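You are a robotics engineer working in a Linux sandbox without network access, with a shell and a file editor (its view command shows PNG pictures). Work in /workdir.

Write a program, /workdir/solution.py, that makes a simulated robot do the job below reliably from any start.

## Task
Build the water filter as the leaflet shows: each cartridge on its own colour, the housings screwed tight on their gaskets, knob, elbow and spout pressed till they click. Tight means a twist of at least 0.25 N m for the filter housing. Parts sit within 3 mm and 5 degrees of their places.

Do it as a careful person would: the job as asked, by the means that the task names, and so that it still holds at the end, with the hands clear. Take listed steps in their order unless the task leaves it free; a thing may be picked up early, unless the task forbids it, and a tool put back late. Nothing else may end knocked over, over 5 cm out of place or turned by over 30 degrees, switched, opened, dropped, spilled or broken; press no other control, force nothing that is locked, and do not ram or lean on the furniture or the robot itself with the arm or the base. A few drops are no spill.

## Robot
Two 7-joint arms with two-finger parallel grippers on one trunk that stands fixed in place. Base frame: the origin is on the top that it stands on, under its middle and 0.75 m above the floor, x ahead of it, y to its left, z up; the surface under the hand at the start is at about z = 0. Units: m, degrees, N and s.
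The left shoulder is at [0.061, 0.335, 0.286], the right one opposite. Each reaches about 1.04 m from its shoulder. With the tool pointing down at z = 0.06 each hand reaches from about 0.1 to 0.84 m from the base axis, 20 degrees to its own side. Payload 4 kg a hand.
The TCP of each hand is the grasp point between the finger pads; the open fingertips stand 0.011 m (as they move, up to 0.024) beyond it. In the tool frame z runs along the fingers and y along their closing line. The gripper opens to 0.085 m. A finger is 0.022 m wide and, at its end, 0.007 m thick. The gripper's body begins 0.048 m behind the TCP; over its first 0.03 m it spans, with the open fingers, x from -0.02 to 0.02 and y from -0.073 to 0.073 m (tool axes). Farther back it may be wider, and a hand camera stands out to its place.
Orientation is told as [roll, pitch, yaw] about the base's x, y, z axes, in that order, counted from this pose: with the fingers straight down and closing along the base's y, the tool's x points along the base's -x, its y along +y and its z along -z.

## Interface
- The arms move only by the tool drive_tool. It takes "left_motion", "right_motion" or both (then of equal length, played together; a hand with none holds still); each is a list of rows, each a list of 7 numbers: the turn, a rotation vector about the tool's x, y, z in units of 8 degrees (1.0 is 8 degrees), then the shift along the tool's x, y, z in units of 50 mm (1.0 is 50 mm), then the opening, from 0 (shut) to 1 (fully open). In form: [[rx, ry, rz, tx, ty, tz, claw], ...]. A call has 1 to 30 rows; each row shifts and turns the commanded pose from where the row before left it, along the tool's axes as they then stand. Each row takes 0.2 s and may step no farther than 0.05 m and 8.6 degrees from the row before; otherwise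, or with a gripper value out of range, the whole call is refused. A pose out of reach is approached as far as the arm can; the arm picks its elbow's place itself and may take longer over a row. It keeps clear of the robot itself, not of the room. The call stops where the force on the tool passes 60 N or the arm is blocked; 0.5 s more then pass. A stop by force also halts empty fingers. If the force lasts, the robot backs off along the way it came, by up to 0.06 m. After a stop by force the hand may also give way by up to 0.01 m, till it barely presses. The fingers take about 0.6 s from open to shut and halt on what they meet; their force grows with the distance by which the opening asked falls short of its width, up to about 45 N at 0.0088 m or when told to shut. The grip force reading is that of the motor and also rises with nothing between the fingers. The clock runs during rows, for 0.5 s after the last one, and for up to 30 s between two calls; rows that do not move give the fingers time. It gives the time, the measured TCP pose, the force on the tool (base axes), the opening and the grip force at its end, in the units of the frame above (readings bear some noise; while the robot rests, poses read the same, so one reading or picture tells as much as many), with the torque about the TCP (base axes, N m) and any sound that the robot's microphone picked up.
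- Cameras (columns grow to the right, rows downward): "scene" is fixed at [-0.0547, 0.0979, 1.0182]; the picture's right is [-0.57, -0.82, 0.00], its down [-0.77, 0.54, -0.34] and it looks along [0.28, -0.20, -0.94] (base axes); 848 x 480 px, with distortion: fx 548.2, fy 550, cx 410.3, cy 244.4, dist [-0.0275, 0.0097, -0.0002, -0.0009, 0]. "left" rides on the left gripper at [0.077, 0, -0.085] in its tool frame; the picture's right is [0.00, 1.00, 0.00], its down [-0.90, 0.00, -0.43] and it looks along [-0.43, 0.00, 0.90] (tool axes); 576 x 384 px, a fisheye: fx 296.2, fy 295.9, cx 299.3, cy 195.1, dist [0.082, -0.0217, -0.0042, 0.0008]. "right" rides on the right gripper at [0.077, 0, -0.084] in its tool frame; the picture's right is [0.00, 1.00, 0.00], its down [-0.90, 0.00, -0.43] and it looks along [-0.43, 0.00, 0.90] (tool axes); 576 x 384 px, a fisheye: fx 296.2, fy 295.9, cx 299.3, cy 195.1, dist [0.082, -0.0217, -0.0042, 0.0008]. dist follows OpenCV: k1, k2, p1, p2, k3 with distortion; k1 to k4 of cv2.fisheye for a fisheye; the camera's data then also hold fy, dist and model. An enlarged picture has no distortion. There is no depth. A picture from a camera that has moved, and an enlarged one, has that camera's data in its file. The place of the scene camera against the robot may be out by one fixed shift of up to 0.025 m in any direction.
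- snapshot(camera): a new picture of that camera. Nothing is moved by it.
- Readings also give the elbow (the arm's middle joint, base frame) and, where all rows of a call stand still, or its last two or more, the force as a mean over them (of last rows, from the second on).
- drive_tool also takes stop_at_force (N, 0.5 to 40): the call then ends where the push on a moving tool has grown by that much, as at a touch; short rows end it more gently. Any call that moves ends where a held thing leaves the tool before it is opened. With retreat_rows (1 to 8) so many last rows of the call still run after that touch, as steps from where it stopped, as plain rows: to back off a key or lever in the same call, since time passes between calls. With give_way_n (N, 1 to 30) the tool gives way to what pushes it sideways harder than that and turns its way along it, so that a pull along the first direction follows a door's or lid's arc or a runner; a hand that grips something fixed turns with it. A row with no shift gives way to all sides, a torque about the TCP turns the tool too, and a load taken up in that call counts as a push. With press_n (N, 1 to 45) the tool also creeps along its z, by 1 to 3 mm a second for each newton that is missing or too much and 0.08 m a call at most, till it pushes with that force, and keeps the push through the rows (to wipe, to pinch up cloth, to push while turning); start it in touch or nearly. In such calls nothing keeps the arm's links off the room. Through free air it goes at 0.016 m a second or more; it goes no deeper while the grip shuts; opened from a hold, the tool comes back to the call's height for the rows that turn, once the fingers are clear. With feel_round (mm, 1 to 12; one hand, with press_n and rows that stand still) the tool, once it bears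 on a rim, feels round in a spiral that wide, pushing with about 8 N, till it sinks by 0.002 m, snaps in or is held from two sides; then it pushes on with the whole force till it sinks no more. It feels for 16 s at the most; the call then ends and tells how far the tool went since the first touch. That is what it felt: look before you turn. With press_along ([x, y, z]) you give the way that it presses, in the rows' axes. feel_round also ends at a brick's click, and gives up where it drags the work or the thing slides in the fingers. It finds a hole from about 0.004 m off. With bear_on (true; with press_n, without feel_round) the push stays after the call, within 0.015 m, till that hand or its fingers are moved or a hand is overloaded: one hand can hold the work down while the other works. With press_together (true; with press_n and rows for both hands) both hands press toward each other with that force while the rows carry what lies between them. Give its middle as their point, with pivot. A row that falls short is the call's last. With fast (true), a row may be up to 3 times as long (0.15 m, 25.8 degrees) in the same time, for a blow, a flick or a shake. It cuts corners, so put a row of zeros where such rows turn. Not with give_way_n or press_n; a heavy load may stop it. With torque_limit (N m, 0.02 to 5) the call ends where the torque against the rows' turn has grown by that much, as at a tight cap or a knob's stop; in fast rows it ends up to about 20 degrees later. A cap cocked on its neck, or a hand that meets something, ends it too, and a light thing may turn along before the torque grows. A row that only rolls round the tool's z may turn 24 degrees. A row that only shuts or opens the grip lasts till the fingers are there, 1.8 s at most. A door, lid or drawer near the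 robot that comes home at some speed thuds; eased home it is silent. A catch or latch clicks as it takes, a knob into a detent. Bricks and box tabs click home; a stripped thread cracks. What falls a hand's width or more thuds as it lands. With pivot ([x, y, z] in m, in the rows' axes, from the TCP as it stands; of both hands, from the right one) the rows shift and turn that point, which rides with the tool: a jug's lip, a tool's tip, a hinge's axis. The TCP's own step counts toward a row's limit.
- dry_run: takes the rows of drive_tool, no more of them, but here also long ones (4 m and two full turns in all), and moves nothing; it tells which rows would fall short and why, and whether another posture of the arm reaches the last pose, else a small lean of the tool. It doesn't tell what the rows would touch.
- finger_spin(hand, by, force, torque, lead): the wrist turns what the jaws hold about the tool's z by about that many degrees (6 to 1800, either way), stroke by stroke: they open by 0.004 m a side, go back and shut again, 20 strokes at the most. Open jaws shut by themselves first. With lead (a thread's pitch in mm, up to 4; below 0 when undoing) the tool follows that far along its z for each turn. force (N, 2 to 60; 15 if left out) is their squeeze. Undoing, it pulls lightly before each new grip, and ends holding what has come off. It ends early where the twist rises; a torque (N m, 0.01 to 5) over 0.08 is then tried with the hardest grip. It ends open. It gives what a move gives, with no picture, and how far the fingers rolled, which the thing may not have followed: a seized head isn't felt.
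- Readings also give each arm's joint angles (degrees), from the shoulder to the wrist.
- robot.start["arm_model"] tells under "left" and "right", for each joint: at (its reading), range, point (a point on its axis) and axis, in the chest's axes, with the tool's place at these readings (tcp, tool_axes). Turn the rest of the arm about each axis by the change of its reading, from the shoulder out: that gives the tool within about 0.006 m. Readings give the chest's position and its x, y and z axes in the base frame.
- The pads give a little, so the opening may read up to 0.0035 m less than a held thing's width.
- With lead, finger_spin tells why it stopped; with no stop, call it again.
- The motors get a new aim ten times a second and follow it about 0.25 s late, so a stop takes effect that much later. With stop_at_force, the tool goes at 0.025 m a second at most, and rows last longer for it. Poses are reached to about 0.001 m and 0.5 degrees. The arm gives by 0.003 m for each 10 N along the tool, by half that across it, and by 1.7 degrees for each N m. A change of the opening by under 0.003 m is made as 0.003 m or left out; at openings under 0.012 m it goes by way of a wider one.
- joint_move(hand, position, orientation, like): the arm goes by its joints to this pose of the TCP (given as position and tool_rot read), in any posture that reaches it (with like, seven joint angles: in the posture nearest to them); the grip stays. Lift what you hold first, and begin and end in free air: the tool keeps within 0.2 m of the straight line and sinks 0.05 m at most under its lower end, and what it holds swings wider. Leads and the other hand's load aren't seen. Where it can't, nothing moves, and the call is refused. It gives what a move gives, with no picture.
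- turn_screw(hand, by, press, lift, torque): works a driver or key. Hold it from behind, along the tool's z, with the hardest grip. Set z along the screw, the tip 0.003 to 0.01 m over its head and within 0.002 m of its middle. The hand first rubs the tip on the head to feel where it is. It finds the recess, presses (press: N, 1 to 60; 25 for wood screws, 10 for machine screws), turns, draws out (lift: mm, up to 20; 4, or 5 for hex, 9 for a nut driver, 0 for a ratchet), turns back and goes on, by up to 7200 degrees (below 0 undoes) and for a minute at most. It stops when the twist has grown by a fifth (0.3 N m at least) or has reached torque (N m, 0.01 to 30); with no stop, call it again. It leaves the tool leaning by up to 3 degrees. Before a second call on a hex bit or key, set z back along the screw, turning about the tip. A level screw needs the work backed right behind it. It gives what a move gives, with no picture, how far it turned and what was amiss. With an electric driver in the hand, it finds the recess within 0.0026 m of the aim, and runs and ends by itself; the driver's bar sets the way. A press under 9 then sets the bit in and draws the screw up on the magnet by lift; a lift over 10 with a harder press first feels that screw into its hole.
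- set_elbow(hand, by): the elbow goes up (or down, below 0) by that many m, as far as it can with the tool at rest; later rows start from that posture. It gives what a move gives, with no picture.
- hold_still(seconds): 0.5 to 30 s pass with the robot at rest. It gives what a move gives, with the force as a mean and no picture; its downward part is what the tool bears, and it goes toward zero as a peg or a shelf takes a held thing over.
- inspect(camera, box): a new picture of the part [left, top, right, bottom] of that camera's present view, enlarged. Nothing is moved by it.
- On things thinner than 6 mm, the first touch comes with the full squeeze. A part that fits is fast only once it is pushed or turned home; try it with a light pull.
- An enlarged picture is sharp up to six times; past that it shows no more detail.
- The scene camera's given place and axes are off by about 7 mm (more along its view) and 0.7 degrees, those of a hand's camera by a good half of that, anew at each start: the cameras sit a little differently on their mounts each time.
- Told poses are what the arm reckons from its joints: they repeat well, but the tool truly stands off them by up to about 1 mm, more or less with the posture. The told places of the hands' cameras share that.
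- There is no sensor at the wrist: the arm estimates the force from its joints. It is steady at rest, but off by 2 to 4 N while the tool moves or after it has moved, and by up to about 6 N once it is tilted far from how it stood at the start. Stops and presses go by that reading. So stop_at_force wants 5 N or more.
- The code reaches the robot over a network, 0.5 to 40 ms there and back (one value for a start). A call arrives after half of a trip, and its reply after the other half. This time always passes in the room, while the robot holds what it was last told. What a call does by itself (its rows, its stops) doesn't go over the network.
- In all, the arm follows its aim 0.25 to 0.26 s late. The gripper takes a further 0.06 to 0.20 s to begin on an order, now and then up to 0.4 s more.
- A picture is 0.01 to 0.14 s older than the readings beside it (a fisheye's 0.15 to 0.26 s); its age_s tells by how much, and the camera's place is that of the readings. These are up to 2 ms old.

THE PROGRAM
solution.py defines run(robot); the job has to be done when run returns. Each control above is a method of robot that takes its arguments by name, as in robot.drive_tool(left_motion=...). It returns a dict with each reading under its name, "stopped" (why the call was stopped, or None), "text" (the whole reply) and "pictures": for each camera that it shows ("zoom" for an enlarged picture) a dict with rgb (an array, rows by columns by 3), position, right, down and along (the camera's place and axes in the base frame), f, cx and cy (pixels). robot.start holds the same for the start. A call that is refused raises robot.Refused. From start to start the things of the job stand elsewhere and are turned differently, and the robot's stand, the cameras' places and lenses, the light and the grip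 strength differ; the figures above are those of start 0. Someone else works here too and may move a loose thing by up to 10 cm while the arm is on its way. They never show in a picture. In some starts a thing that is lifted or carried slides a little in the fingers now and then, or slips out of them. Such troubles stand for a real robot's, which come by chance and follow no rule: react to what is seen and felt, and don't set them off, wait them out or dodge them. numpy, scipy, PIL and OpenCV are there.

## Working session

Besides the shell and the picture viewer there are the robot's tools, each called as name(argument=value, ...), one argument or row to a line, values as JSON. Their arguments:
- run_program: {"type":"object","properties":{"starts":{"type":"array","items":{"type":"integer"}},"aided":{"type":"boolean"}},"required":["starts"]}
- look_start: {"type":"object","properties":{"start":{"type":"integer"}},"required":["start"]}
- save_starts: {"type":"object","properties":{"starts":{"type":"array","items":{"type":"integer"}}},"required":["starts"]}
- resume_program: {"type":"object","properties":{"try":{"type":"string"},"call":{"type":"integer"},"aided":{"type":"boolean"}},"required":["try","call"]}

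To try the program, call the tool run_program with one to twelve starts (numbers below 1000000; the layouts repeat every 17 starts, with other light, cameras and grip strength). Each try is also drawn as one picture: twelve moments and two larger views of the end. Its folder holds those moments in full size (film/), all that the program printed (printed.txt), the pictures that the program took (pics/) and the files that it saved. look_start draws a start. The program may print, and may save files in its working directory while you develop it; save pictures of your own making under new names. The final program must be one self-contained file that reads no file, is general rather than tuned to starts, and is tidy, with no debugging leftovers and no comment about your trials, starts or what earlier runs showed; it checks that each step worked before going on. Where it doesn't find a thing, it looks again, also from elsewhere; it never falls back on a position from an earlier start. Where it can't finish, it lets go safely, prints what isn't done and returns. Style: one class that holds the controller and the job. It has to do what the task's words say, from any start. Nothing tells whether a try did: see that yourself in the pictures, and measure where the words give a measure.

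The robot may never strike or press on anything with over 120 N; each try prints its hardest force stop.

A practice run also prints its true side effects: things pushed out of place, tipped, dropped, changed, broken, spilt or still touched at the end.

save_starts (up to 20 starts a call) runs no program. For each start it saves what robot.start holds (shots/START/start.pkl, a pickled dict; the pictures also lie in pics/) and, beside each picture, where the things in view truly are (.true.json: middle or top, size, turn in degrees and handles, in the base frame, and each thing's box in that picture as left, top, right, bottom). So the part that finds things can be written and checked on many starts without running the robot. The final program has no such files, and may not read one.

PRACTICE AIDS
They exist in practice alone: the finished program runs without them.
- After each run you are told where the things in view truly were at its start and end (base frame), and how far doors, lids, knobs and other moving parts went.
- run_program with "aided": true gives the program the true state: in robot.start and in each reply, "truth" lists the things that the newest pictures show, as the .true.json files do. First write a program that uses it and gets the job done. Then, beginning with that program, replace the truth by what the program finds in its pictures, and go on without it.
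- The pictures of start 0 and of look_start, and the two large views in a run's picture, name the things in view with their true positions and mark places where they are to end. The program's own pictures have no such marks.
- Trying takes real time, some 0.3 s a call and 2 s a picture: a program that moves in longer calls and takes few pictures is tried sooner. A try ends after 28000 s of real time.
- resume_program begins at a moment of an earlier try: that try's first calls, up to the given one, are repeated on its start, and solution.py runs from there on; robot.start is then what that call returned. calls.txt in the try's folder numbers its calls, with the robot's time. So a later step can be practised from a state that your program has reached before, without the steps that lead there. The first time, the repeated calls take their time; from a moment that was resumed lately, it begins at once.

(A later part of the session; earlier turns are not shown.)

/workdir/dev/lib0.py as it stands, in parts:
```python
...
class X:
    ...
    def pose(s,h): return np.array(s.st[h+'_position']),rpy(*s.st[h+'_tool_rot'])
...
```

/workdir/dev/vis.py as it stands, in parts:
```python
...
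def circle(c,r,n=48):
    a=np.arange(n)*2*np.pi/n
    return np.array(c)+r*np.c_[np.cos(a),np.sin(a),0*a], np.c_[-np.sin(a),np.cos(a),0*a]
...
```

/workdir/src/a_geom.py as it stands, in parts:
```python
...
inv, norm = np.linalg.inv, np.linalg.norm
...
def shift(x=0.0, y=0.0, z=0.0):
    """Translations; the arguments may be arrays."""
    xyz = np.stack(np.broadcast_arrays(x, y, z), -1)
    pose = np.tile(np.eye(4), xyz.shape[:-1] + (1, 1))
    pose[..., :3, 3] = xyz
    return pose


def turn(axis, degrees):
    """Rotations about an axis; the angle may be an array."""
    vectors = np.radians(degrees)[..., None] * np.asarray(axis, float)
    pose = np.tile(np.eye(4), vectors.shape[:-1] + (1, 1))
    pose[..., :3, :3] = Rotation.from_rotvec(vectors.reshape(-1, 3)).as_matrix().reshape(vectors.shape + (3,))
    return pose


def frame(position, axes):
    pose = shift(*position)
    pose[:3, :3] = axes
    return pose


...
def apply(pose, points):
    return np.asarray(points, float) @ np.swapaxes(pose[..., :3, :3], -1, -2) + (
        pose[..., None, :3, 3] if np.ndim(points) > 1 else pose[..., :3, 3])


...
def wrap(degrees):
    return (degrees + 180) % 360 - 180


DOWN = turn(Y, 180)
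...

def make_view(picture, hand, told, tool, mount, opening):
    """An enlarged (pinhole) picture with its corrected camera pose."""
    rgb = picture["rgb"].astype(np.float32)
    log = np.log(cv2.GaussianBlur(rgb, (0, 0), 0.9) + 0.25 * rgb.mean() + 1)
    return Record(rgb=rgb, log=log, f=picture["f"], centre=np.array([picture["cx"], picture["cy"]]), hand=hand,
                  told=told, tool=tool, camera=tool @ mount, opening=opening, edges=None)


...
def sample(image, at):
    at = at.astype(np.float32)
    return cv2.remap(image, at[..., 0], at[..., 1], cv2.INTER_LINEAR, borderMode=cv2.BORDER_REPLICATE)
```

View /workdir/pics/a.png

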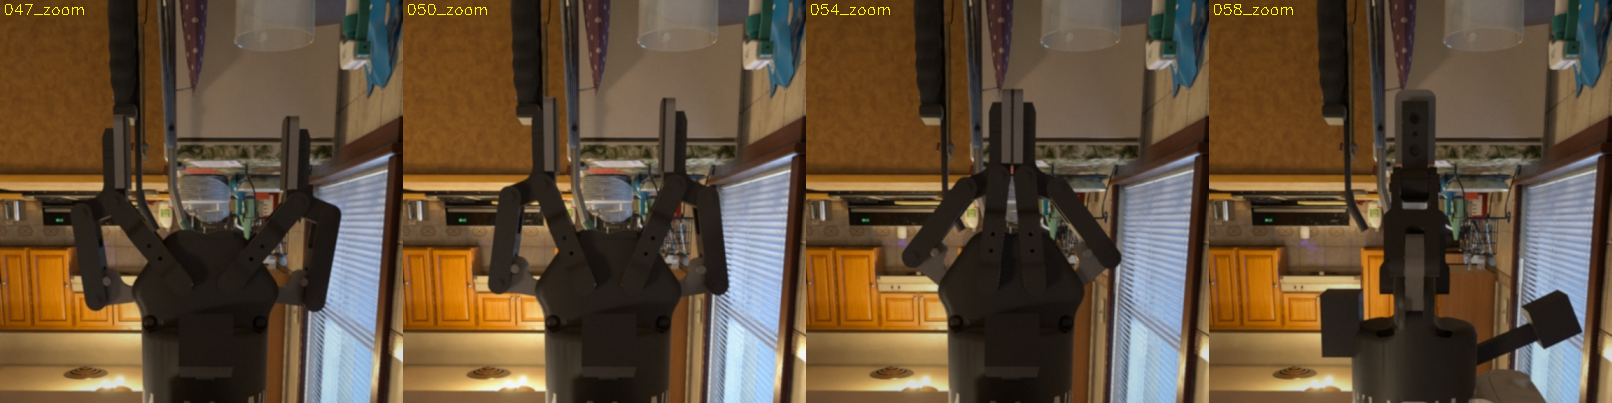

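View /workdir/pics/b.png

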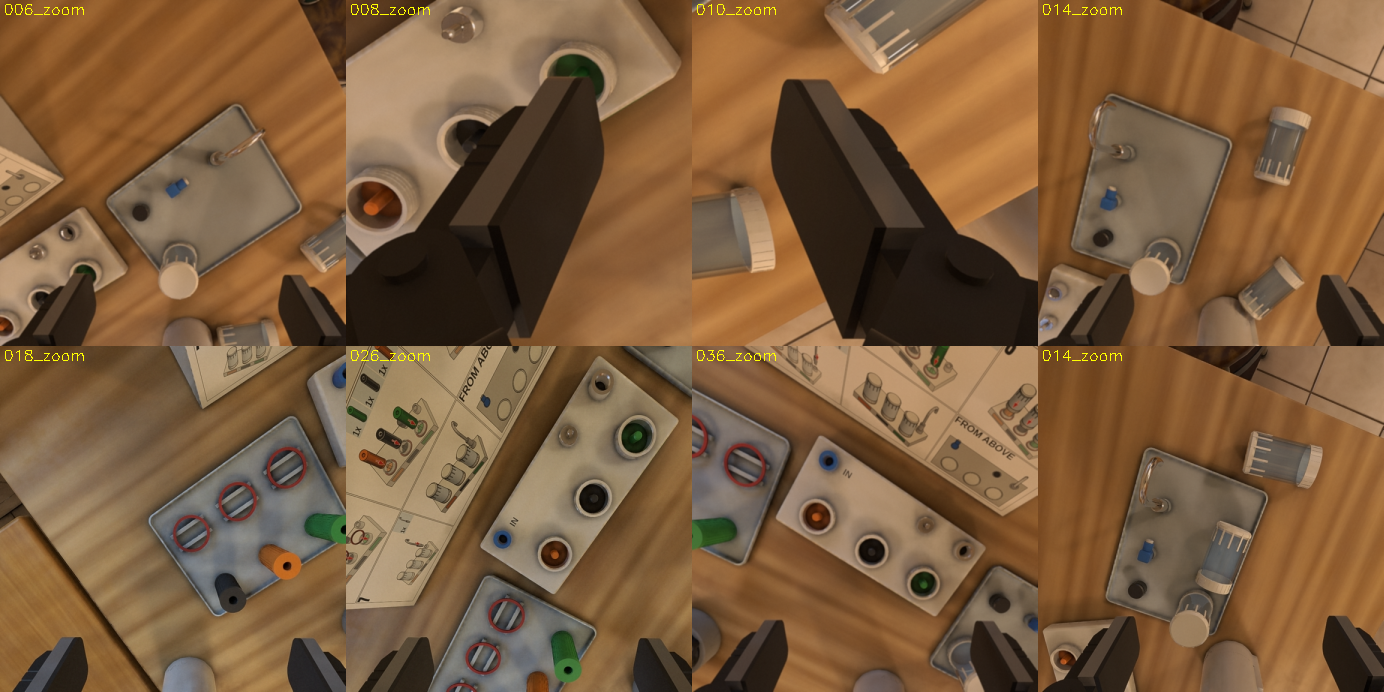

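```bash
cd /workdir; cat > src/b_wire.py <<'E'


# ---------------------------------------------------------------- wire models
# A model has one row per edge point: place, tangent, the normals of the two faces that meet there,
# and a radius. A row with a radius stands for the outline of a tube about that place.

def wire(places, tangents, face_a, face_b, radius=0.0):
    columns = np.broadcast_arrays(places, tangents, face_a, face_b)
    return np.column_stack([*columns, np.full(len(columns[0]), radius)])


def ring(z, radius, up=1.0, out=1.0, count=24):
    """A circle about z. It shows where its flat face (up) or its wall (out) is turned to the eye."""
    angles = np.linspace(0, 2 * np.pi, count, endpoint=False)
    radial = np.column_stack([np.cos(angles), np.sin(angles), 0 * angles])
    return wire(z * Z + radius * radial, np.cross(Z, radial), up * Z, out * radial)


def edge(a, b, face_a, face_b, count=8):
    a, b = np.array(a, float), np.array(b, float)
    return wire(a + np.outer(np.arange(0.5, count) / count, b - a), (b - a) / norm(b - a), face_a, face_b)


def tube(a, b, radius, count=8):
    line = edge(a, b, X, -X, count)
    return np.vstack([wire(line[:, :3], line[:, 3:6], Z, -Z, side * radius) for side in (1, -1)])


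def placed(pose, *models):
    model = np.vstack(models)
    model[:, :3] = apply(pose, model[:, :3])
    model[:, 3:12] = (model[:, 3:12].reshape(-1, 3) @ pose[:3, :3].T).reshape(-1, 9)
    return model


def project(view, model, poses):
    """Pixels, picture tangents, depths and visibility of a model's points, for poses in the camera's frame."""
    model, poses = model.astype(poses.dtype), poses.reshape(-1, 4, 4)
    back, origin = poses[:, :3, :3].transpose(0, 2, 1), poses[:, None, :3, 3]
    points, tangents = model[:, :3] @ back + origin, model[:, 3:6] @ back
    eye = -(origin @ poses[:, :3, :3])[:, 0]
    seen = np.zeros(points.shape[:2], bool)
    for normals in (model[:, 6:9], model[:, 9:12]):
        seen |= eye @ normals.T > (model[:, :3] * normals).sum(1)
    rounded = model[:, 12] != 0
    if rounded.any():
        side = np.cross(tangents[:, rounded], points[:, rounded])
        size = np.sqrt(np.maximum((side * side).sum(-1) - model[rounded, 12] ** 2, 1e-8))
        points[:, rounded] += side * (model[rounded, 12] / size)[..., None]
    depth = np.maximum(points[..., 2], 0.01)
    flat = points[..., :2] / depth[..., None]
    at = flat * view.f + view.centre.astype(poses.dtype)
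    height, width = view.rgb.shape[:2]
    seen &= (at[..., 0] > 2) & (at[..., 1] > 2) & (at[..., 0] < width - 3) & (at[..., 1] < height - 3)
    return at, tangents[..., :2] - flat * tangents[..., 2:], depth, seen


def nearest_edges(view, at, normals, span):
    """Along each normal, the offset in pixels of the best edge within span, and how distinct it is (0 to 1)."""
    steps = np.arange(-np.ceil(span) - 1.5, np.ceil(span) + 2, 0.5)
    lines = at[:, None] + steps[:, None] * normals[:, None]
    aside = (normals[:, ::-1] * [1.5, -1.5])[:, None]
    profile = sum(sample(view.log, lines + k * aside) for k in (-1, 0, 1)) / 3
    slope = norm(profile[:, 2:] - profile[:, :-2], axis=2)
    before, peak, after, steps = slope[:, :-2], slope[:, 1:-1], slope[:, 2:], steps[2:-2]
    merit = (peak >= before) * (peak > after) * np.minimum(peak, 0.12) * np.exp(-(steps / span) ** 2)
    best = np.arange(len(at)), merit.argmax(1)
    bulge = np.minimum(before - 2 * peak + after, -1e-9)[best]
    offsets = steps[best[1]] + 0.25 * (before - after)[best] / bulge
    return offsets, (merit[best] > 0) * np.clip((peak[best] - 0.012) / 0.025, 0, 1)


def adjust(sights, place, sigma, spans):
    """Fits unknowns to the edges in pictures.

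    sights lists (view, model, mask of hidden pixels); place(unknowns) gives each model's pose in its
    camera's frame; sigma tells how far each unknown may stray from zero; spans are the search widths.
    Returns the unknowns and the share of the visible model that lies on edges.
    """
    sigma = np.maximum(np.asarray(sigma, float), 1e-7)
    unknowns, share = np.zeros(len(sigma)), 0.0
    for span in spans:
        poses = np.array([place(unknowns + step) for step in 1e-6 * np.eye(len(sigma) + 1, len(sigma), -1)])
        slopes, offsets, weights, widths = [], [], [], []
        for index, (view, model, hidden) in enumerate(sights):
            at, tangents, depth, seen = project(view, model, poses[:, index])
            use = np.flatnonzero(seen[0])
            use = use[hidden[at[0, use, 1].astype(int), at[0, use, 0].astype(int)] == 0]
            if len(use) < 8:
                continue
            normals = tangents[0, use, ::-1] * [1, -1] / (norm(tangents[0, use], axis=1, keepdims=True) + 1e-9)
            width = max(span * view.f / np.median(depth[0, use]), 2.0)
            offset, weight = nearest_edges(view, at[0, use], normals, width)
            slopes.append(((at[1:, use] - at[0, use]) * normals).sum(-1).T / 1e-6)
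            offsets.append(offset)
            weights.append(weight)
            widths.append(np.full(len(use), width))
        if not slopes:
            return unknowns, 0.0
        slopes, offsets, weights, widths = map(np.concatenate, (slopes, offsets, weights, widths))
        step = np.zeros(len(sigma))
        for part in (1, 0.7, 0.5, 0.35, 0.25, 0.25):
            trust = weights / (1 + ((offsets - slopes @ step) / (part * widths)) ** 2) ** 2 / (0.4 * widths) ** 2
            step = np.linalg.solve(slopes.T @ (trust[:, None] * slopes) + np.diag(sigma ** -2),
                                   slopes.T @ (trust * offsets) - unknowns / sigma ** 2)
        unknowns += step
        share = np.mean((weights > 0.2) * (abs(offsets - slopes @ step) < 0.6 * widths))
    return unknowns, share


def edge_distances(view):
    """For twelve edge directions, each pixel's distance from the nearest edge that runs that way."""
    if view.edges is None:
        dx, dy = (cv2.Sobel(view.log, cv2.CV_32F, k, 1 - k, scale=125) for k in (1, 0))
        direction = np.arctan2(2 * (dx * dy).sum(2), (dx * dx - dy * dy).sum(2)) / 2
        on_edge = cv2.Canny(dx.astype(np.int16), dy.astype(np.int16), 16, 32, L2gradient=True) > 0
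        along = (np.degrees(direction) + 90) % 180
        view.edges = np.array([cv2.distanceTransform(
            np.uint8(~(on_edge & (abs(wrap(2 * (along - angle))) < 34))), cv2.DIST_L2, 3)
            for angle in np.arange(7.5, 180, 15)])
    return view.edges


def match(views, model, poses, slack):
    """For many poses, the share of the model that lies within slack of edges running the same way."""
    scores = []
    for batch in np.array_split(poses, 1 + len(poses) * len(model) // 100000):
        hits, count = 0.0, 0.0
        for view in views:
            at, tangents, depth, seen = project(view, model, (inv(view.camera) @ batch).astype(np.float32))
            way = (np.arctan2(tangents[..., 1], tangents[..., 0]) * (12 / np.pi) + 24).astype(np.int32) % 12
            column, row = ((at[..., k] * seen + 0.5).astype(np.int32) for k in (0, 1))
            gap = edge_distances(view)[way, row, column] * depth / (slack * view.f)
            hits, count = hits + (seen * np.maximum(1 - gap * gap, 0)).sum(1), count + seen.sum(1)
        scores.append(hits / np.maximum(count, 0.5 * len(model)))
    return np.concatenate(scores)
E
cat > dev/tools.py <<'E'
import pickle,json,glob,sys,os
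np.set_printoptions(precision=4,suppress=True,linewidth=200)
def load(run):
    V=pickle.load(open(f'{run}/views.pkl','rb')); out=[]
    for f,v in zip(sorted(glob.glob(f'{run}/pics/*_zoom.png')),V):
        j=json.load(open(f[:-4]+'.json')); j['rgb']=cv2.imread(f)[:,:,::-1]
        w=make_view(j,v['hand'],v['read'],v.get('mount',v['nominal']),v['opening']); w.file=f; w.info=v; out.append(w)
    return out
def draw(view,model,pose,im=None,col=(0,255,255),r=12):
    im=view.rgb[:,:,::-1].astype(np.uint8).copy() if im is None else im
    at,_,_,seen=project(view,model,inv(view.camera)@pose)
    for u in at[0][seen[0]]: cv2.circle(im,(int(u[0]*16),int(u[1]*16)),r,col,-1,cv2.LINE_AA,4)
    return im
def sheet(ims,nc,sc=1,out='pics/a.png'):
    ims=[cv2.resize(i,None,fx=sc,fy=sc,interpolation=cv2.INTER_AREA) for i in ims]
    ims+= [ims[0]*0]*(-len(ims)%nc)
    cv2.imwrite(out,np.vstack([np.hstack(ims[i:i+nc]) for i in range(0,len(ims),nc)]))
def onplane(view,u,pose,axis,val):
    c=inv(pose)@view.camera; d=c[:3,:3]@np.append((np.array(u,float)-view.centre)/view.f,1)
    return c[:3,3]+d*(val-c[axis,3])/d[axis]
def truth(s):
    th={}
    for c in ('scene','left','right'):
        for o in json.load(open(f'/workdir/shots/{s}/pics/000_{c}.true.json'))['things']: th[(o['name'],tuple(o['centre']))]=o
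    return list(th.values())
E
python3 - <<'E'
s=open('src/a_geom.py').read()
s=s.replace("def make_view(picture, hand, told, tool, mount, opening)","def make_view(picture, hand, tool, mount, opening)").replace("told=told, tool","tool")
open('src/a_geom.py','w').write(s)
E
cat > dev/t1.py <<'E'
V=load('runs/011_start0')
G=shift(0.3,-0.2,0.3)@DOWN@turn(Z,90)
def U(x,y): return (x%403/0.7,y/0.7)
o=onplane(V[13],U(1012,89),G,0,0.011*np.sign((inv(G)@V[13].camera)[0,3]));print('tip shut',o,(inv(G)@V[13].camera)[:3,3])
for k,pts in ((11,[(113,115),(103,128),(103,190),(71,208),(86,306),(132,290),(142,330),(200,232)]),(12,[(543,98),(531,111),(528,175),(497,193),(489,288)]),(13,[(1002,89),(990,102),(987,165),(965,181),(902,258)])):
    print(k,[(1e3*(onplane(V[k],U(*p),G,0,0.011*np.sign((inv(G)@V[13].camera)[0,3]))-[0,o[1],o[2]-0.0244]))[1:].round().tolist() for p in pts])
G=shift(0.3,-0.2,0.3)@DOWN@turn(Z,180); o=onplane(V[14],U(1415,89),G,1,0)
print([(1e3*(onplane(V[14],U(*p),G,1,0)-[o[0],0,o[2]-0.0244]))[::2].round().tolist() for p in [(1395,100),(1391,170),(1384,212),(1380,265),(1357,292),(1320,290),(1320,356),(1478,340),(1527,303),(1557,290),(1582,328),(1552,348),(1540,385)]])
V=load('runs/011_start8')
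for k,pts in ((1,[(545,78),(587,77),(594,81),(450,225),(491,226),(501,226)]),(2,[(828,80),(788,80),(924,228),(886,228),(875,228)])):
    print([(1e3*onplane(V[k],(p[0]%346/0.6,p[1]/0.6),V[k].tool,0,0.011))[1:].round(1).tolist() for p in pts])
E
cat > dev/r.sh <<'E'
#!/bin/bash
cd /workdir; cat src/[a-d]_*.py dev/tools.py $1 > /tmp/_t.py; shift; python3 /tmp/_t.py "$@"
E
chmod +x dev/r.sh; dev/r.sh dev/t1.py
```

```text
tip shut [0.011  0.0027 0.0291] [ 0.3498  0.0005 -0.0398]
11 [[-49.0, 12.0], [-55.0, 5.0], [-56.0, -26.0], [-74.0, -36.0], [-69.0, -90.0], [-42.0, -81.0], [-37.0, -104.0], [-3.0, -49.0]]
12 [[-35.0, 20.0], [-41.0, 14.0], [-44.0, -19.0], [-61.0, -28.0], [-68.0, -80.0]]
13 [[-5.0, 24.0], [-12.0, 18.0], [-13.0, -14.0], [-26.0, -22.0], [-62.0, -63.0]]
[[-11.0, 19.0], [-13.0, -17.0], [-18.0, -40.0], [-20.0, -70.0], [-34.0, -86.0], [-56.0, -84.0], [-57.0, -124.0], [38.0, -114.0], [66.0, -92.0], [84.0, -85.0], [100.0, -107.0], [83.0, -119.0], [77.0, -142.0]]
[[-48.0, 12.7], [-40.9, 13.0], [-39.3, 11.8], [-47.6, -20.2], [-42.3, -20.3], [-41.0, -20.3]]
[[47.7, 12.2], [40.8, 12.2], [47.7, -20.7], [42.8, -20.7], [41.4, -20.7]]
```

```bash
cd /workdir && ls -R src dev | head -80
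```

```text
dev:
core0.py
e1.py
e2.py
e3.py
e4.py
e5.py
g1.py
g2.py
lib0.py
lib1.py
mock0.py
mont.py
r.sh
t1.py
tools.py
vis.py
x2.npy

src:
a_geom.py
b_wire.py
```

```bash
cd /workdir && cat src/a_geom.py src/b_wire.py
```

```text
"""Builds the water filter of the leaflet with two arms and their hand cameras.

Things are found by matching wire models to the edges in enlarged pictures. Each grasp is planned
for reach and clearance at both ends, and each part is measured in the fingers before it is fitted.
Poses are 4 x 4 matrices, lengths are in m and angles in degrees.
"""
from types import SimpleNamespace as Record

import cv2
import numpy as np
from scipy.spatial.transform import Rotation

inv, norm = np.linalg.inv, np.linalg.norm
X, Y, Z = np.eye(3)
HANDS = ("left", "right")


# ---------------------------------------------------------------- geometry

def shift(x=0.0, y=0.0, z=0.0):
    """Translations; the arguments may be arrays."""
    xyz = np.stack(np.broadcast_arrays(x, y, z), -1)
    pose = np.tile(np.eye(4), xyz.shape[:-1] + (1, 1))
    pose[..., :3, 3] = xyz
    return pose


def turn(axis, degrees):
    """Rotations about an axis; the angle may be an array."""
    vectors = np.radians(degrees)[..., None] * np.asarray(axis, float)
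    pose = np.tile(np.eye(4), vectors.shape[:-1] + (1, 1))
    pose[..., :3, :3] = Rotation.from_rotvec(vectors.reshape(-1, 3)).as_matrix().reshape(vectors.shape + (3,))
    return pose


def frame(position, axes):
    pose = shift(*position)
    pose[:3, :3] = axes
    return pose


def moved(pose, step):
    """The pose shifted by step[:3] and turned about its own origin by the rotation vector step[3:]."""
    return frame(pose[:3, 3] + step[:3], Rotation.from_rotvec(step[3:]).as_matrix() @ pose[:3, :3])


def apply(pose, points):
    return np.asarray(points, float) @ np.swapaxes(pose[..., :3, :3], -1, -2) + (
        pose[..., None, :3, 3] if np.ndim(points) > 1 else pose[..., :3, 3])


def rotation_between(a, b):
    """The rotation vector, in degrees and in a's axes, that turns a into b."""
    return Rotation.from_matrix(a[:3, :3].T @ b[:3, :3]).as_rotvec(degrees=True)


def distance(a, b):
    return norm(a[..., :3, 3] - b[..., :3, 3], axis=-1)


def lean(pose):
    """The angle between a pose's z axis and the vertical."""
    return np.degrees(np.arccos(np.clip(pose[..., 2, 2], -1, 1)))


def heading(vector):
    return np.degrees(np.arctan2(vector[..., 1], vector[..., 0]))


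def wrap(degrees):
    return (degrees + 180) % 360 - 180


DOWN = turn(Y, 180)


# ---------------------------------------------------------------- arm kinematics

def arm_layout(model, chest):
    """Shoulder place, link lengths and joint senses, from the arm stretched out at zero angles."""
    pose, points, axes = chest, [], []
    for point, axis, at in zip(model["point"], model["axis"], model["at"]):
        points.append(apply(pose, point))
        axes.append(pose[:3, :3] @ axis)
        pose = pose @ shift(*point) @ turn(np.array(axis) / norm(axis), -at) @ inv(shift(*point))
    heights = [points[1][2], points[3][2], points[5][2], apply(pose, model["tcp"])[2]]
    return Record(shoulder=np.array([*points[0][:2], heights[0]]), links=np.diff(heights),
                  sense=np.sign([axis[2 - i % 2] for i, axis in enumerate(axes)]),
                  limits=np.array(model["range"], float))


def arm_forward(arm, joints):
    """The elbow, wrist and tool poses at these joint angles."""
    angles = np.moveaxis(np.asarray(joints) * arm.sense, -1, 0)
    elbow = shift(*arm.shoulder) @ turn(Z, angles[0]) @ turn(Y, angles[1]) @ shift(z=arm.links[0])
    wrist = elbow @ turn(Z, angles[2]) @ turn(Y, angles[3]) @ shift(z=arm.links[1])
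    tool = wrist @ turn(Z, angles[4]) @ turn(Y, angles[5]) @ shift(z=arm.links[2]) @ turn(Z, angles[6] + 180)
    return elbow, wrist, tool


def arm_inverse(arm, tool):
    """Elbow-up joint angles for tool poses, and by how many degrees they keep off limits and singularities."""
    upper, fore, hand = arm.links
    span = tool[..., :3, 3] - hand * tool[..., :3, 2] - arm.shoulder
    radius = np.hypot(span[..., 0], span[..., 1])
    bend = np.arccos(np.clip((norm(span, axis=-1) ** 2 - upper ** 2 - fore ** 2) / (2 * upper * fore), -1, 1))
    lift = np.arctan2(radius, span[..., 2]) - np.arctan2(fore * np.sin(bend), upper + fore * np.cos(bend))
    swing, bend, lift = heading(span), np.degrees(bend), np.degrees(lift)
    rest = np.swapaxes(turn(Z, swing) @ turn(Y, lift + bend), -1, -2) @ tool @ turn(Z, 180)
    twist, flex = heading(rest[..., :3, 2]), lean(rest)
    roll = np.degrees(np.arctan2(rest[..., 2, 1], -rest[..., 2, 0]))
    joints = np.stack([swing, lift, 0 * swing, bend, twist, flex, roll], -1) * arm.sense
    room = np.minimum(joints - arm.limits[:, 0], arm.limits[:, 1] - joints)
    room[..., [0, 4, 6]] -= [25, 50, 12]
    return joints, np.minimum(room.min(-1), np.minimum(bend - 20, flex - 12))


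def fingertip(opening):
    """How far the fingertips stand beyond the TCP at this opening."""
    return np.sqrt(0.0571 ** 2 - (opening / 2 - 0.0049) ** 2) - 0.0325


# ---------------------------------------------------------------- pictures

def make_view(picture, hand, tool, mount, opening):
    """An enlarged (pinhole) picture with its corrected camera pose."""
    rgb = picture["rgb"].astype(np.float32)
    log = np.log(cv2.GaussianBlur(rgb, (0, 0), 0.9) + 0.25 * rgb.mean() + 1)
    return Record(rgb=rgb, log=log, f=picture["f"], centre=np.array([picture["cx"], picture["cy"]]), hand=hand,
                  tool=tool, camera=tool @ mount, opening=opening, edges=None)


def camera_pose(picture):
    axes = np.array([picture["right"], picture["down"], picture["along"]]).T
    return frame(picture["position"], Rotation.from_matrix(axes).as_matrix())


def pixels(view, points):
    local = apply(inv(view.camera), points)
    return view.centre + view.f * local[..., :2] / np.maximum(local[..., 2:], 1e-3)


def sample(image, at):
    at = at.astype(np.float32)
    return cv2.remap(image, at[..., 0], at[..., 1], cv2.INTER_LINEAR, borderMode=cv2.BORDER_REPLICATE)


# ---------------------------------------------------------------- wire models
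# A model has one row per edge point: place, tangent, the normals of the two faces that meet there,
# and a radius. A row with a radius stands for the outline of a tube about that place.

def wire(places, tangents, face_a, face_b, radius=0.0):
    columns = np.broadcast_arrays(places, tangents, face_a, face_b)
    return np.column_stack([*columns, np.full(len(columns[0]), radius)])


def ring(z, radius, up=1.0, out=1.0, count=24):
    """A circle about z. It shows where its flat face (up) or its wall (out) is turned to the eye."""
    angles = np.linspace(0, 2 * np.pi, count, endpoint=False)
    radial = np.column_stack([np.cos(angles), np.sin(angles), 0 * angles])
    return wire(z * Z + radius * radial, np.cross(Z, radial), up * Z, out * radial)


def edge(a, b, face_a, face_b, count=8):
    a, b = np.array(a, float), np.array(b, float)
    return wire(a + np.outer(np.arange(0.5, count) / count, b - a), (b - a) / norm(b - a), face_a, face_b)


def tube(a, b, radius, count=8):
    line = edge(a, b, X, -X, count)
    return np.vstack([wire(line[:, :3], line[:, 3:6], Z, -Z, side * radius) for side in (1, -1)])


def placed(pose, *models):
    model = np.vstack(models)
    model[:, :3] = apply(pose, model[:, :3])
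    model[:, 3:12] = (model[:, 3:12].reshape(-1, 3) @ pose[:3, :3].T).reshape(-1, 9)
    return model


def project(view, model, poses):
    """Pixels, picture tangents, depths and visibility of a model's points, for poses in the camera's frame."""
    model, poses = model.astype(poses.dtype), poses.reshape(-1, 4, 4)
    back, origin = poses[:, :3, :3].transpose(0, 2, 1), poses[:, None, :3, 3]
    points, tangents = model[:, :3] @ back + origin, model[:, 3:6] @ back
    eye = -(origin @ poses[:, :3, :3])[:, 0]
    seen = np.zeros(points.shape[:2], bool)
    for normals in (model[:, 6:9], model[:, 9:12]):
        seen |= eye @ normals.T > (model[:, :3] * normals).sum(1)
    rounded = model[:, 12] != 0
    if rounded.any():
        side = np.cross(tangents[:, rounded], points[:, rounded])
        size = np.sqrt(np.maximum((side * side).sum(-1) - model[rounded, 12] ** 2, 1e-8))
        points[:, rounded] += side * (model[rounded, 12] / size)[..., None]
    depth = np.maximum(points[..., 2], 0.01)
    flat = points[..., :2] / depth[..., None]
    at = flat * view.f + view.centre.astype(poses.dtype)
    height, width = view.rgb.shape[:2]
    seen &= (at[..., 0] > 2) & (at[..., 1] > 2) & (at[..., 0] < width - 3) & (at[..., 1] < height - 3)
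    return at, tangents[..., :2] - flat * tangents[..., 2:], depth, seen


def nearest_edges(view, at, normals, span):
    """Along each normal, the offset in pixels of the best edge within span, and how distinct it is (0 to 1)."""
    steps = np.arange(-np.ceil(span) - 1.5, np.ceil(span) + 2, 0.5)
    lines = at[:, None] + steps[:, None] * normals[:, None]
    aside = (normals[:, ::-1] * [1.5, -1.5])[:, None]
    profile = sum(sample(view.log, lines + k * aside) for k in (-1, 0, 1)) / 3
    slope = norm(profile[:, 2:] - profile[:, :-2], axis=2)
    before, peak, after, steps = slope[:, :-2], slope[:, 1:-1], slope[:, 2:], steps[2:-2]
    merit = (peak >= before) * (peak > after) * np.minimum(peak, 0.12) * np.exp(-(steps / span) ** 2)
    best = np.arange(len(at)), merit.argmax(1)
    bulge = np.minimum(before - 2 * peak + after, -1e-9)[best]
    offsets = steps[best[1]] + 0.25 * (before - after)[best] / bulge
    return offsets, (merit[best] > 0) * np.clip((peak[best] - 0.012) / 0.025, 0, 1)


def adjust(sights, place, sigma, spans):
    """Fits unknowns to the edges in pictures.

    sights lists (view, model, mask of hidden pixels); place(unknowns) gives each model's pose in its
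    camera's frame; sigma tells how far each unknown may stray from zero; spans are the search widths.
    Returns the unknowns and the share of the visible model that lies on edges.
    """
    sigma = np.maximum(np.asarray(sigma, float), 1e-7)
    unknowns, share = np.zeros(len(sigma)), 0.0
    for span in spans:
        poses = np.array([place(unknowns + step) for step in 1e-6 * np.eye(len(sigma) + 1, len(sigma), -1)])
        slopes, offsets, weights, widths = [], [], [], []
        for index, (view, model, hidden) in enumerate(sights):
            at, tangents, depth, seen = project(view, model, poses[:, index])
            use = np.flatnonzero(seen[0])
            use = use[hidden[at[0, use, 1].astype(int), at[0, use, 0].astype(int)] == 0]
            if len(use) < 8:
                continue
            normals = tangents[0, use, ::-1] * [1, -1] / (norm(tangents[0, use], axis=1, keepdims=True) + 1e-9)
            width = max(span * view.f / np.median(depth[0, use]), 2.0)
            offset, weight = nearest_edges(view, at[0, use], normals, width)
            slopes.append(((at[1:, use] - at[0, use]) * normals).sum(-1).T / 1e-6)
            offsets.append(offset)
            weights.append(weight)
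            widths.append(np.full(len(use), width))
        if not slopes:
            return unknowns, 0.0
        slopes, offsets, weights, widths = map(np.concatenate, (slopes, offsets, weights, widths))
        step = np.zeros(len(sigma))
        for part in (1, 0.7, 0.5, 0.35, 0.25, 0.25):
            trust = weights / (1 + ((offsets - slopes @ step) / (part * widths)) ** 2) ** 2 / (0.4 * widths) ** 2
            step = np.linalg.solve(slopes.T @ (trust[:, None] * slopes) + np.diag(sigma ** -2),
                                   slopes.T @ (trust * offsets) - unknowns / sigma ** 2)
        unknowns += step
        share = np.mean((weights > 0.2) * (abs(offsets - slopes @ step) < 0.6 * widths))
    return unknowns, share


def edge_distances(view):
    """For twelve edge directions, each pixel's distance from the nearest edge that runs that way."""
    if view.edges is None:
        dx, dy = (cv2.Sobel(view.log, cv2.CV_32F, k, 1 - k, scale=125) for k in (1, 0))
        direction = np.arctan2(2 * (dx * dy).sum(2), (dx * dx - dy * dy).sum(2)) / 2
        on_edge = cv2.Canny(dx.astype(np.int16), dy.astype(np.int16), 16, 32, L2gradient=True) > 0
        along = (np.degrees(direction) + 90) % 180
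        view.edges = np.array([cv2.distanceTransform(
            np.uint8(~(on_edge & (abs(wrap(2 * (along - angle))) < 34))), cv2.DIST_L2, 3)
            for angle in np.arange(7.5, 180, 15)])
    return view.edges


def match(views, model, poses, slack):
    """For many poses, the share of the model that lies within slack of edges running the same way."""
    scores = []
    for batch in np.array_split(poses, 1 + len(poses) * len(model) // 100000):
        hits, count = 0.0, 0.0
        for view in views:
            at, tangents, depth, seen = project(view, model, (inv(view.camera) @ batch).astype(np.float32))
            way = (np.arctan2(tangents[..., 1], tangents[..., 0]) * (12 / np.pi) + 24).astype(np.int32) % 12
            column, row = ((at[..., k] * seen + 0.5).astype(np.int32) for k in (0, 1))
            gap = edge_distances(view)[way, row, column] * depth / (slack * view.f)
            hits, count = hits + (seen * np.maximum(1 - gap * gap, 0)).sum(1), count + seen.sum(1)
        scores.append(hits / np.maximum(count, 0.5 * len(model)))
    return np.concatenate(scores)
```

```bash
cd /workdir && cat dev/tools.py dev/r.sh dev/core0.py dev/mock0.py; cat lst.py
```

```text
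import pickle,json,glob,sys,os
np.set_printoptions(precision=4,suppress=True,linewidth=200)
def load(run):
    V=pickle.load(open(f'{run}/views.pkl','rb')); out=[]
    for f,v in zip(sorted(glob.glob(f'{run}/pics/*_zoom.png')),V):
        j=json.load(open(f[:-4]+'.json')); j['rgb']=cv2.imread(f)[:,:,::-1]
        w=make_view(j,v['hand'],v['read'],v.get('mount',v['nominal']),v['opening']); w.file=f; w.info=v; out.append(w)
    return out
def draw(view,model,pose,im=None,col=(0,255,255),r=12):
    im=view.rgb[:,:,::-1].astype(np.uint8).copy() if im is None else im
    at,_,_,seen=project(view,model,inv(view.camera)@pose)
    for u in at[0][seen[0]]: cv2.circle(im,(int(u[0]*16),int(u[1]*16)),r,col,-1,cv2.LINE_AA,4)
    return im
def sheet(ims,nc,sc=1,out='pics/a.png'):
    ims=[cv2.resize(i,None,fx=sc,fy=sc,interpolation=cv2.INTER_AREA) for i in ims]
    ims+= [ims[0]*0]*(-len(ims)%nc)
    cv2.imwrite(out,np.vstack([np.hstack(ims[i:i+nc]) for i in range(0,len(ims),nc)]))
def onplane(view,u,pose,axis,val):
    c=inv(pose)@view.camera; d=c[:3,:3]@np.append((np.array(u,float)-view.centre)/view.f,1)
    return c[:3,3]+d*(val-c[axis,3])/d[axis]
def truth(s):
    th={}
    for c in ('scene','left','right'):
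        for o in json.load(open(f'/workdir/shots/{s}/pics/000_{c}.true.json'))['things']: th[(o['name'],tuple(o['centre']))]=o
    return list(th.values())
#!/bin/bash
cd /workdir; cat src/[a-d]_*.py dev/tools.py $1 > /tmp/_t.py; shift; python3 /tmp/_t.py "$@"
class Core:
    def __init__(self, robot):
        self.robot, self.state = robot, dict(robot.start)
        chest = frame(self.state["chest position"], np.array(self.state["chest axes"]).T)
        self.arms = {h: arm_layout(self.state["arm_model"][h], chest) for h in HANDS}
        self.lens = {h: self.state["pictures"][h] for h in HANDS}
        self.nominal = {h: inv(self.tool(h)) @ camera_pose(self.lens[h]) for h in HANDS}
        self.mount = dict(self.nominal)
        self.aim = {h: self.tool(h) for h in HANDS}
        self.claw = {h: 1.0 for h in HANDS}
        self.views=[]
    def tool(self, hand):
        axes = Rotation.from_euler("xyz", self.state[hand + "_tool_rot"], degrees=True).as_matrix()
        return frame(self.state[hand + "_position"], axes) @ DOWN
    def drive(self, hand, goal, opening=None, **options):
        start = self.aim[hand]
        if opening is not None: self.claw[hand] = opening / 0.085
        spin, way = rotation_between(start, goal), goal[:3, 3] - start[:3, 3]
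        count = int(max(1, np.ceil(norm(way) / 0.04), np.ceil(norm(spin) / 8)))
        rows = [[*(spin / count / 8), *((start @ turn(spin / count, i))[:3, :3].T @ way / count / 0.05), self.claw[hand]] for i in range(count)]
        rows += [[0] * 6 + [self.claw[hand]]]
        self.state.update(self.robot.drive_tool(**{hand + "_motion": np.array(rows, float).tolist()}, **options))
        self.aim[hand] = self.tool(hand) if self.state["stopped"] else goal
    def jm(self,hand,goal):
        q,room=arm_inverse(self.arms[hand],goal)
        q0=np.array(self.state[hand+'_joint angles'])
        path=arm_forward(self.arms[hand],np.linspace(q0,q,20))[2]
        self.state.update(self.robot.joint_move(hand=hand,position=goal[:3,3].tolist(),orientation=Rotation.from_matrix((goal@DOWN)[:3,:3]).as_euler('xyz',degrees=True).tolist(),like=q.tolist()))
        self.aim[hand]=goal
        print(hand,self.state['time_s'],q.round().tolist(),round(room),np.abs(q-self.state[hand+'_joint angles']).max().round(1),'minz',path[:,2,3].min().round(3),'maxx',path[:,0,3].max().round(3),self.state['stopped'],file=LOG,flush=True)
    def shoot(self,hand,box):
        self.robot.hold_still(seconds=0.5)
        pic=self.robot.inspect(camera=hand,box=box)['pictures']['zoom']
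        told=camera_pose(pic)
        self.views.append(dict(hand=hand,told=told,tool=told@inv(self.nominal[hand]),nominal=self.nominal[hand],read=self.tool(hand),opening=self.state[hand+'_gripper_width']))
        import pickle; pickle.dump(self.views,open('views.pkl','wb'))
    def over(self,hand,xy,head,h=0.45,pitch=11):
        R=turn(Z,head)@turn(Y,pitch)@DOWN
        R[:3,3]=np.array([*xy,h])-R[:3,:3]@self.mount[hand][:3,3]
        return R
LOG=open('log.txt','w')
def run(robot):
    c=Core(robot)
    for h in HANDS:
        p=c.aim[h][:3,3]; c.drive(h,frame([min(p[0],0.38),p[1],0.38],c.aim[h][:3,:3]))
    az=lambda h,xy: heading(np.array(xy)-c.arms[h].shoulder[:2])+180
    def st(a,xy,d=0,**k): c.jm(a,c.over(a,xy,az(a,xy)+d,**k)); c.shoot(a,[138,0,438,300])
    def fing(h):
        c.shoot(h,[120,210,240,330]); c.shoot(h,[360,210,480,330])
    st('right',(0.33,-0.52)); fing('right')
    st('right',(0.16,-0.6))
    st('left',(0.32,0.17)); fing('left')
    st('left',(0.34,-0.14),h=0.42)
    st('left',(0.32,-0.14),90,h=0.42)
    c.jm('left',c.over('left',(0.3,0.3),180))
    st('right',(0.34,-0.17),h=0.42)
    st('right',(0.34,-0.17),-100,h=0.42)
    if abs(robot.start['left_position'][0]-0.4491)<0.002:
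        G=shift(0.3,-0.2,0.3)@DOWN@turn(Z,90)
        c.jm('right',G)
        cam=frame([0.3,0.15,0.34],np.array([[1,0,0],[0,0,1],[0,-1,0]]).T@np.eye(3))
        cam=frame([0.3,0.15,0.34],np.array([[1,0,0],[0,0,1],[0,-1,0]]).T)@turn(X,-14)
        c.jm('left',cam@inv(c.mount['left']))
        for w in (0.085,0.056,0.0):
            c.drive('right',G,w); c.shoot('left',[210,30,390,210])
        c.jm('right',shift(0.3,-0.2,0.3)@DOWN@turn(Z,180)); c.shoot('left',[210,30,390,210])
import pickle,numpy as np,runpy,sys,os
from scipy.spatial.transform import Rotation
class R:
    def __init__(s,n): s.start=pickle.load(open(f'/workdir/shots/{n}/start.pkl','rb'))
    def __getattr__(s,k):
        return lambda **a: dict(s.start,pictures={'zoom':s.start['pictures']['left']})
os.makedirs('/tmp/m',exist_ok=True); os.chdir('/tmp/m')
runpy.run_path('/workdir/solution.py')['run'](R(0)); print(open('log.txt').read())
import json,pickle,sys
for s in map(int,sys.argv[1:]):
    th={}
    for c in ('scene','left','right'):
        t=json.load(open(f'shots/{s}/pics/000_{c}.true.json'))
        for o in t['things']: th[(o['name'],tuple(o.get('centre',())))]=o
    d=pickle.load(open(f'shots/{s}/start.pkl','rb'))
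    print('== ',s,d['left_position'],d['right_position'],[round(x) for x in d['left_joint angles']],[round(x) for x in d['right_joint angles']])
    L=[]
    for k in sorted(th):
        o=th[k]
        if 'gasket' in o['name'] or 'cartridge' in o['name'] and 'tray' not in o['name']: continue
        n=o['name'].replace('filter ','').replace('water ','')
        if n in('tap knob','inlet elbow'): continue
        L.append(f"{n} {o.get('centre')} {o.get('yaw')} {o.get('tilt') or ''}")
    print('   ','; '.join(L))
```

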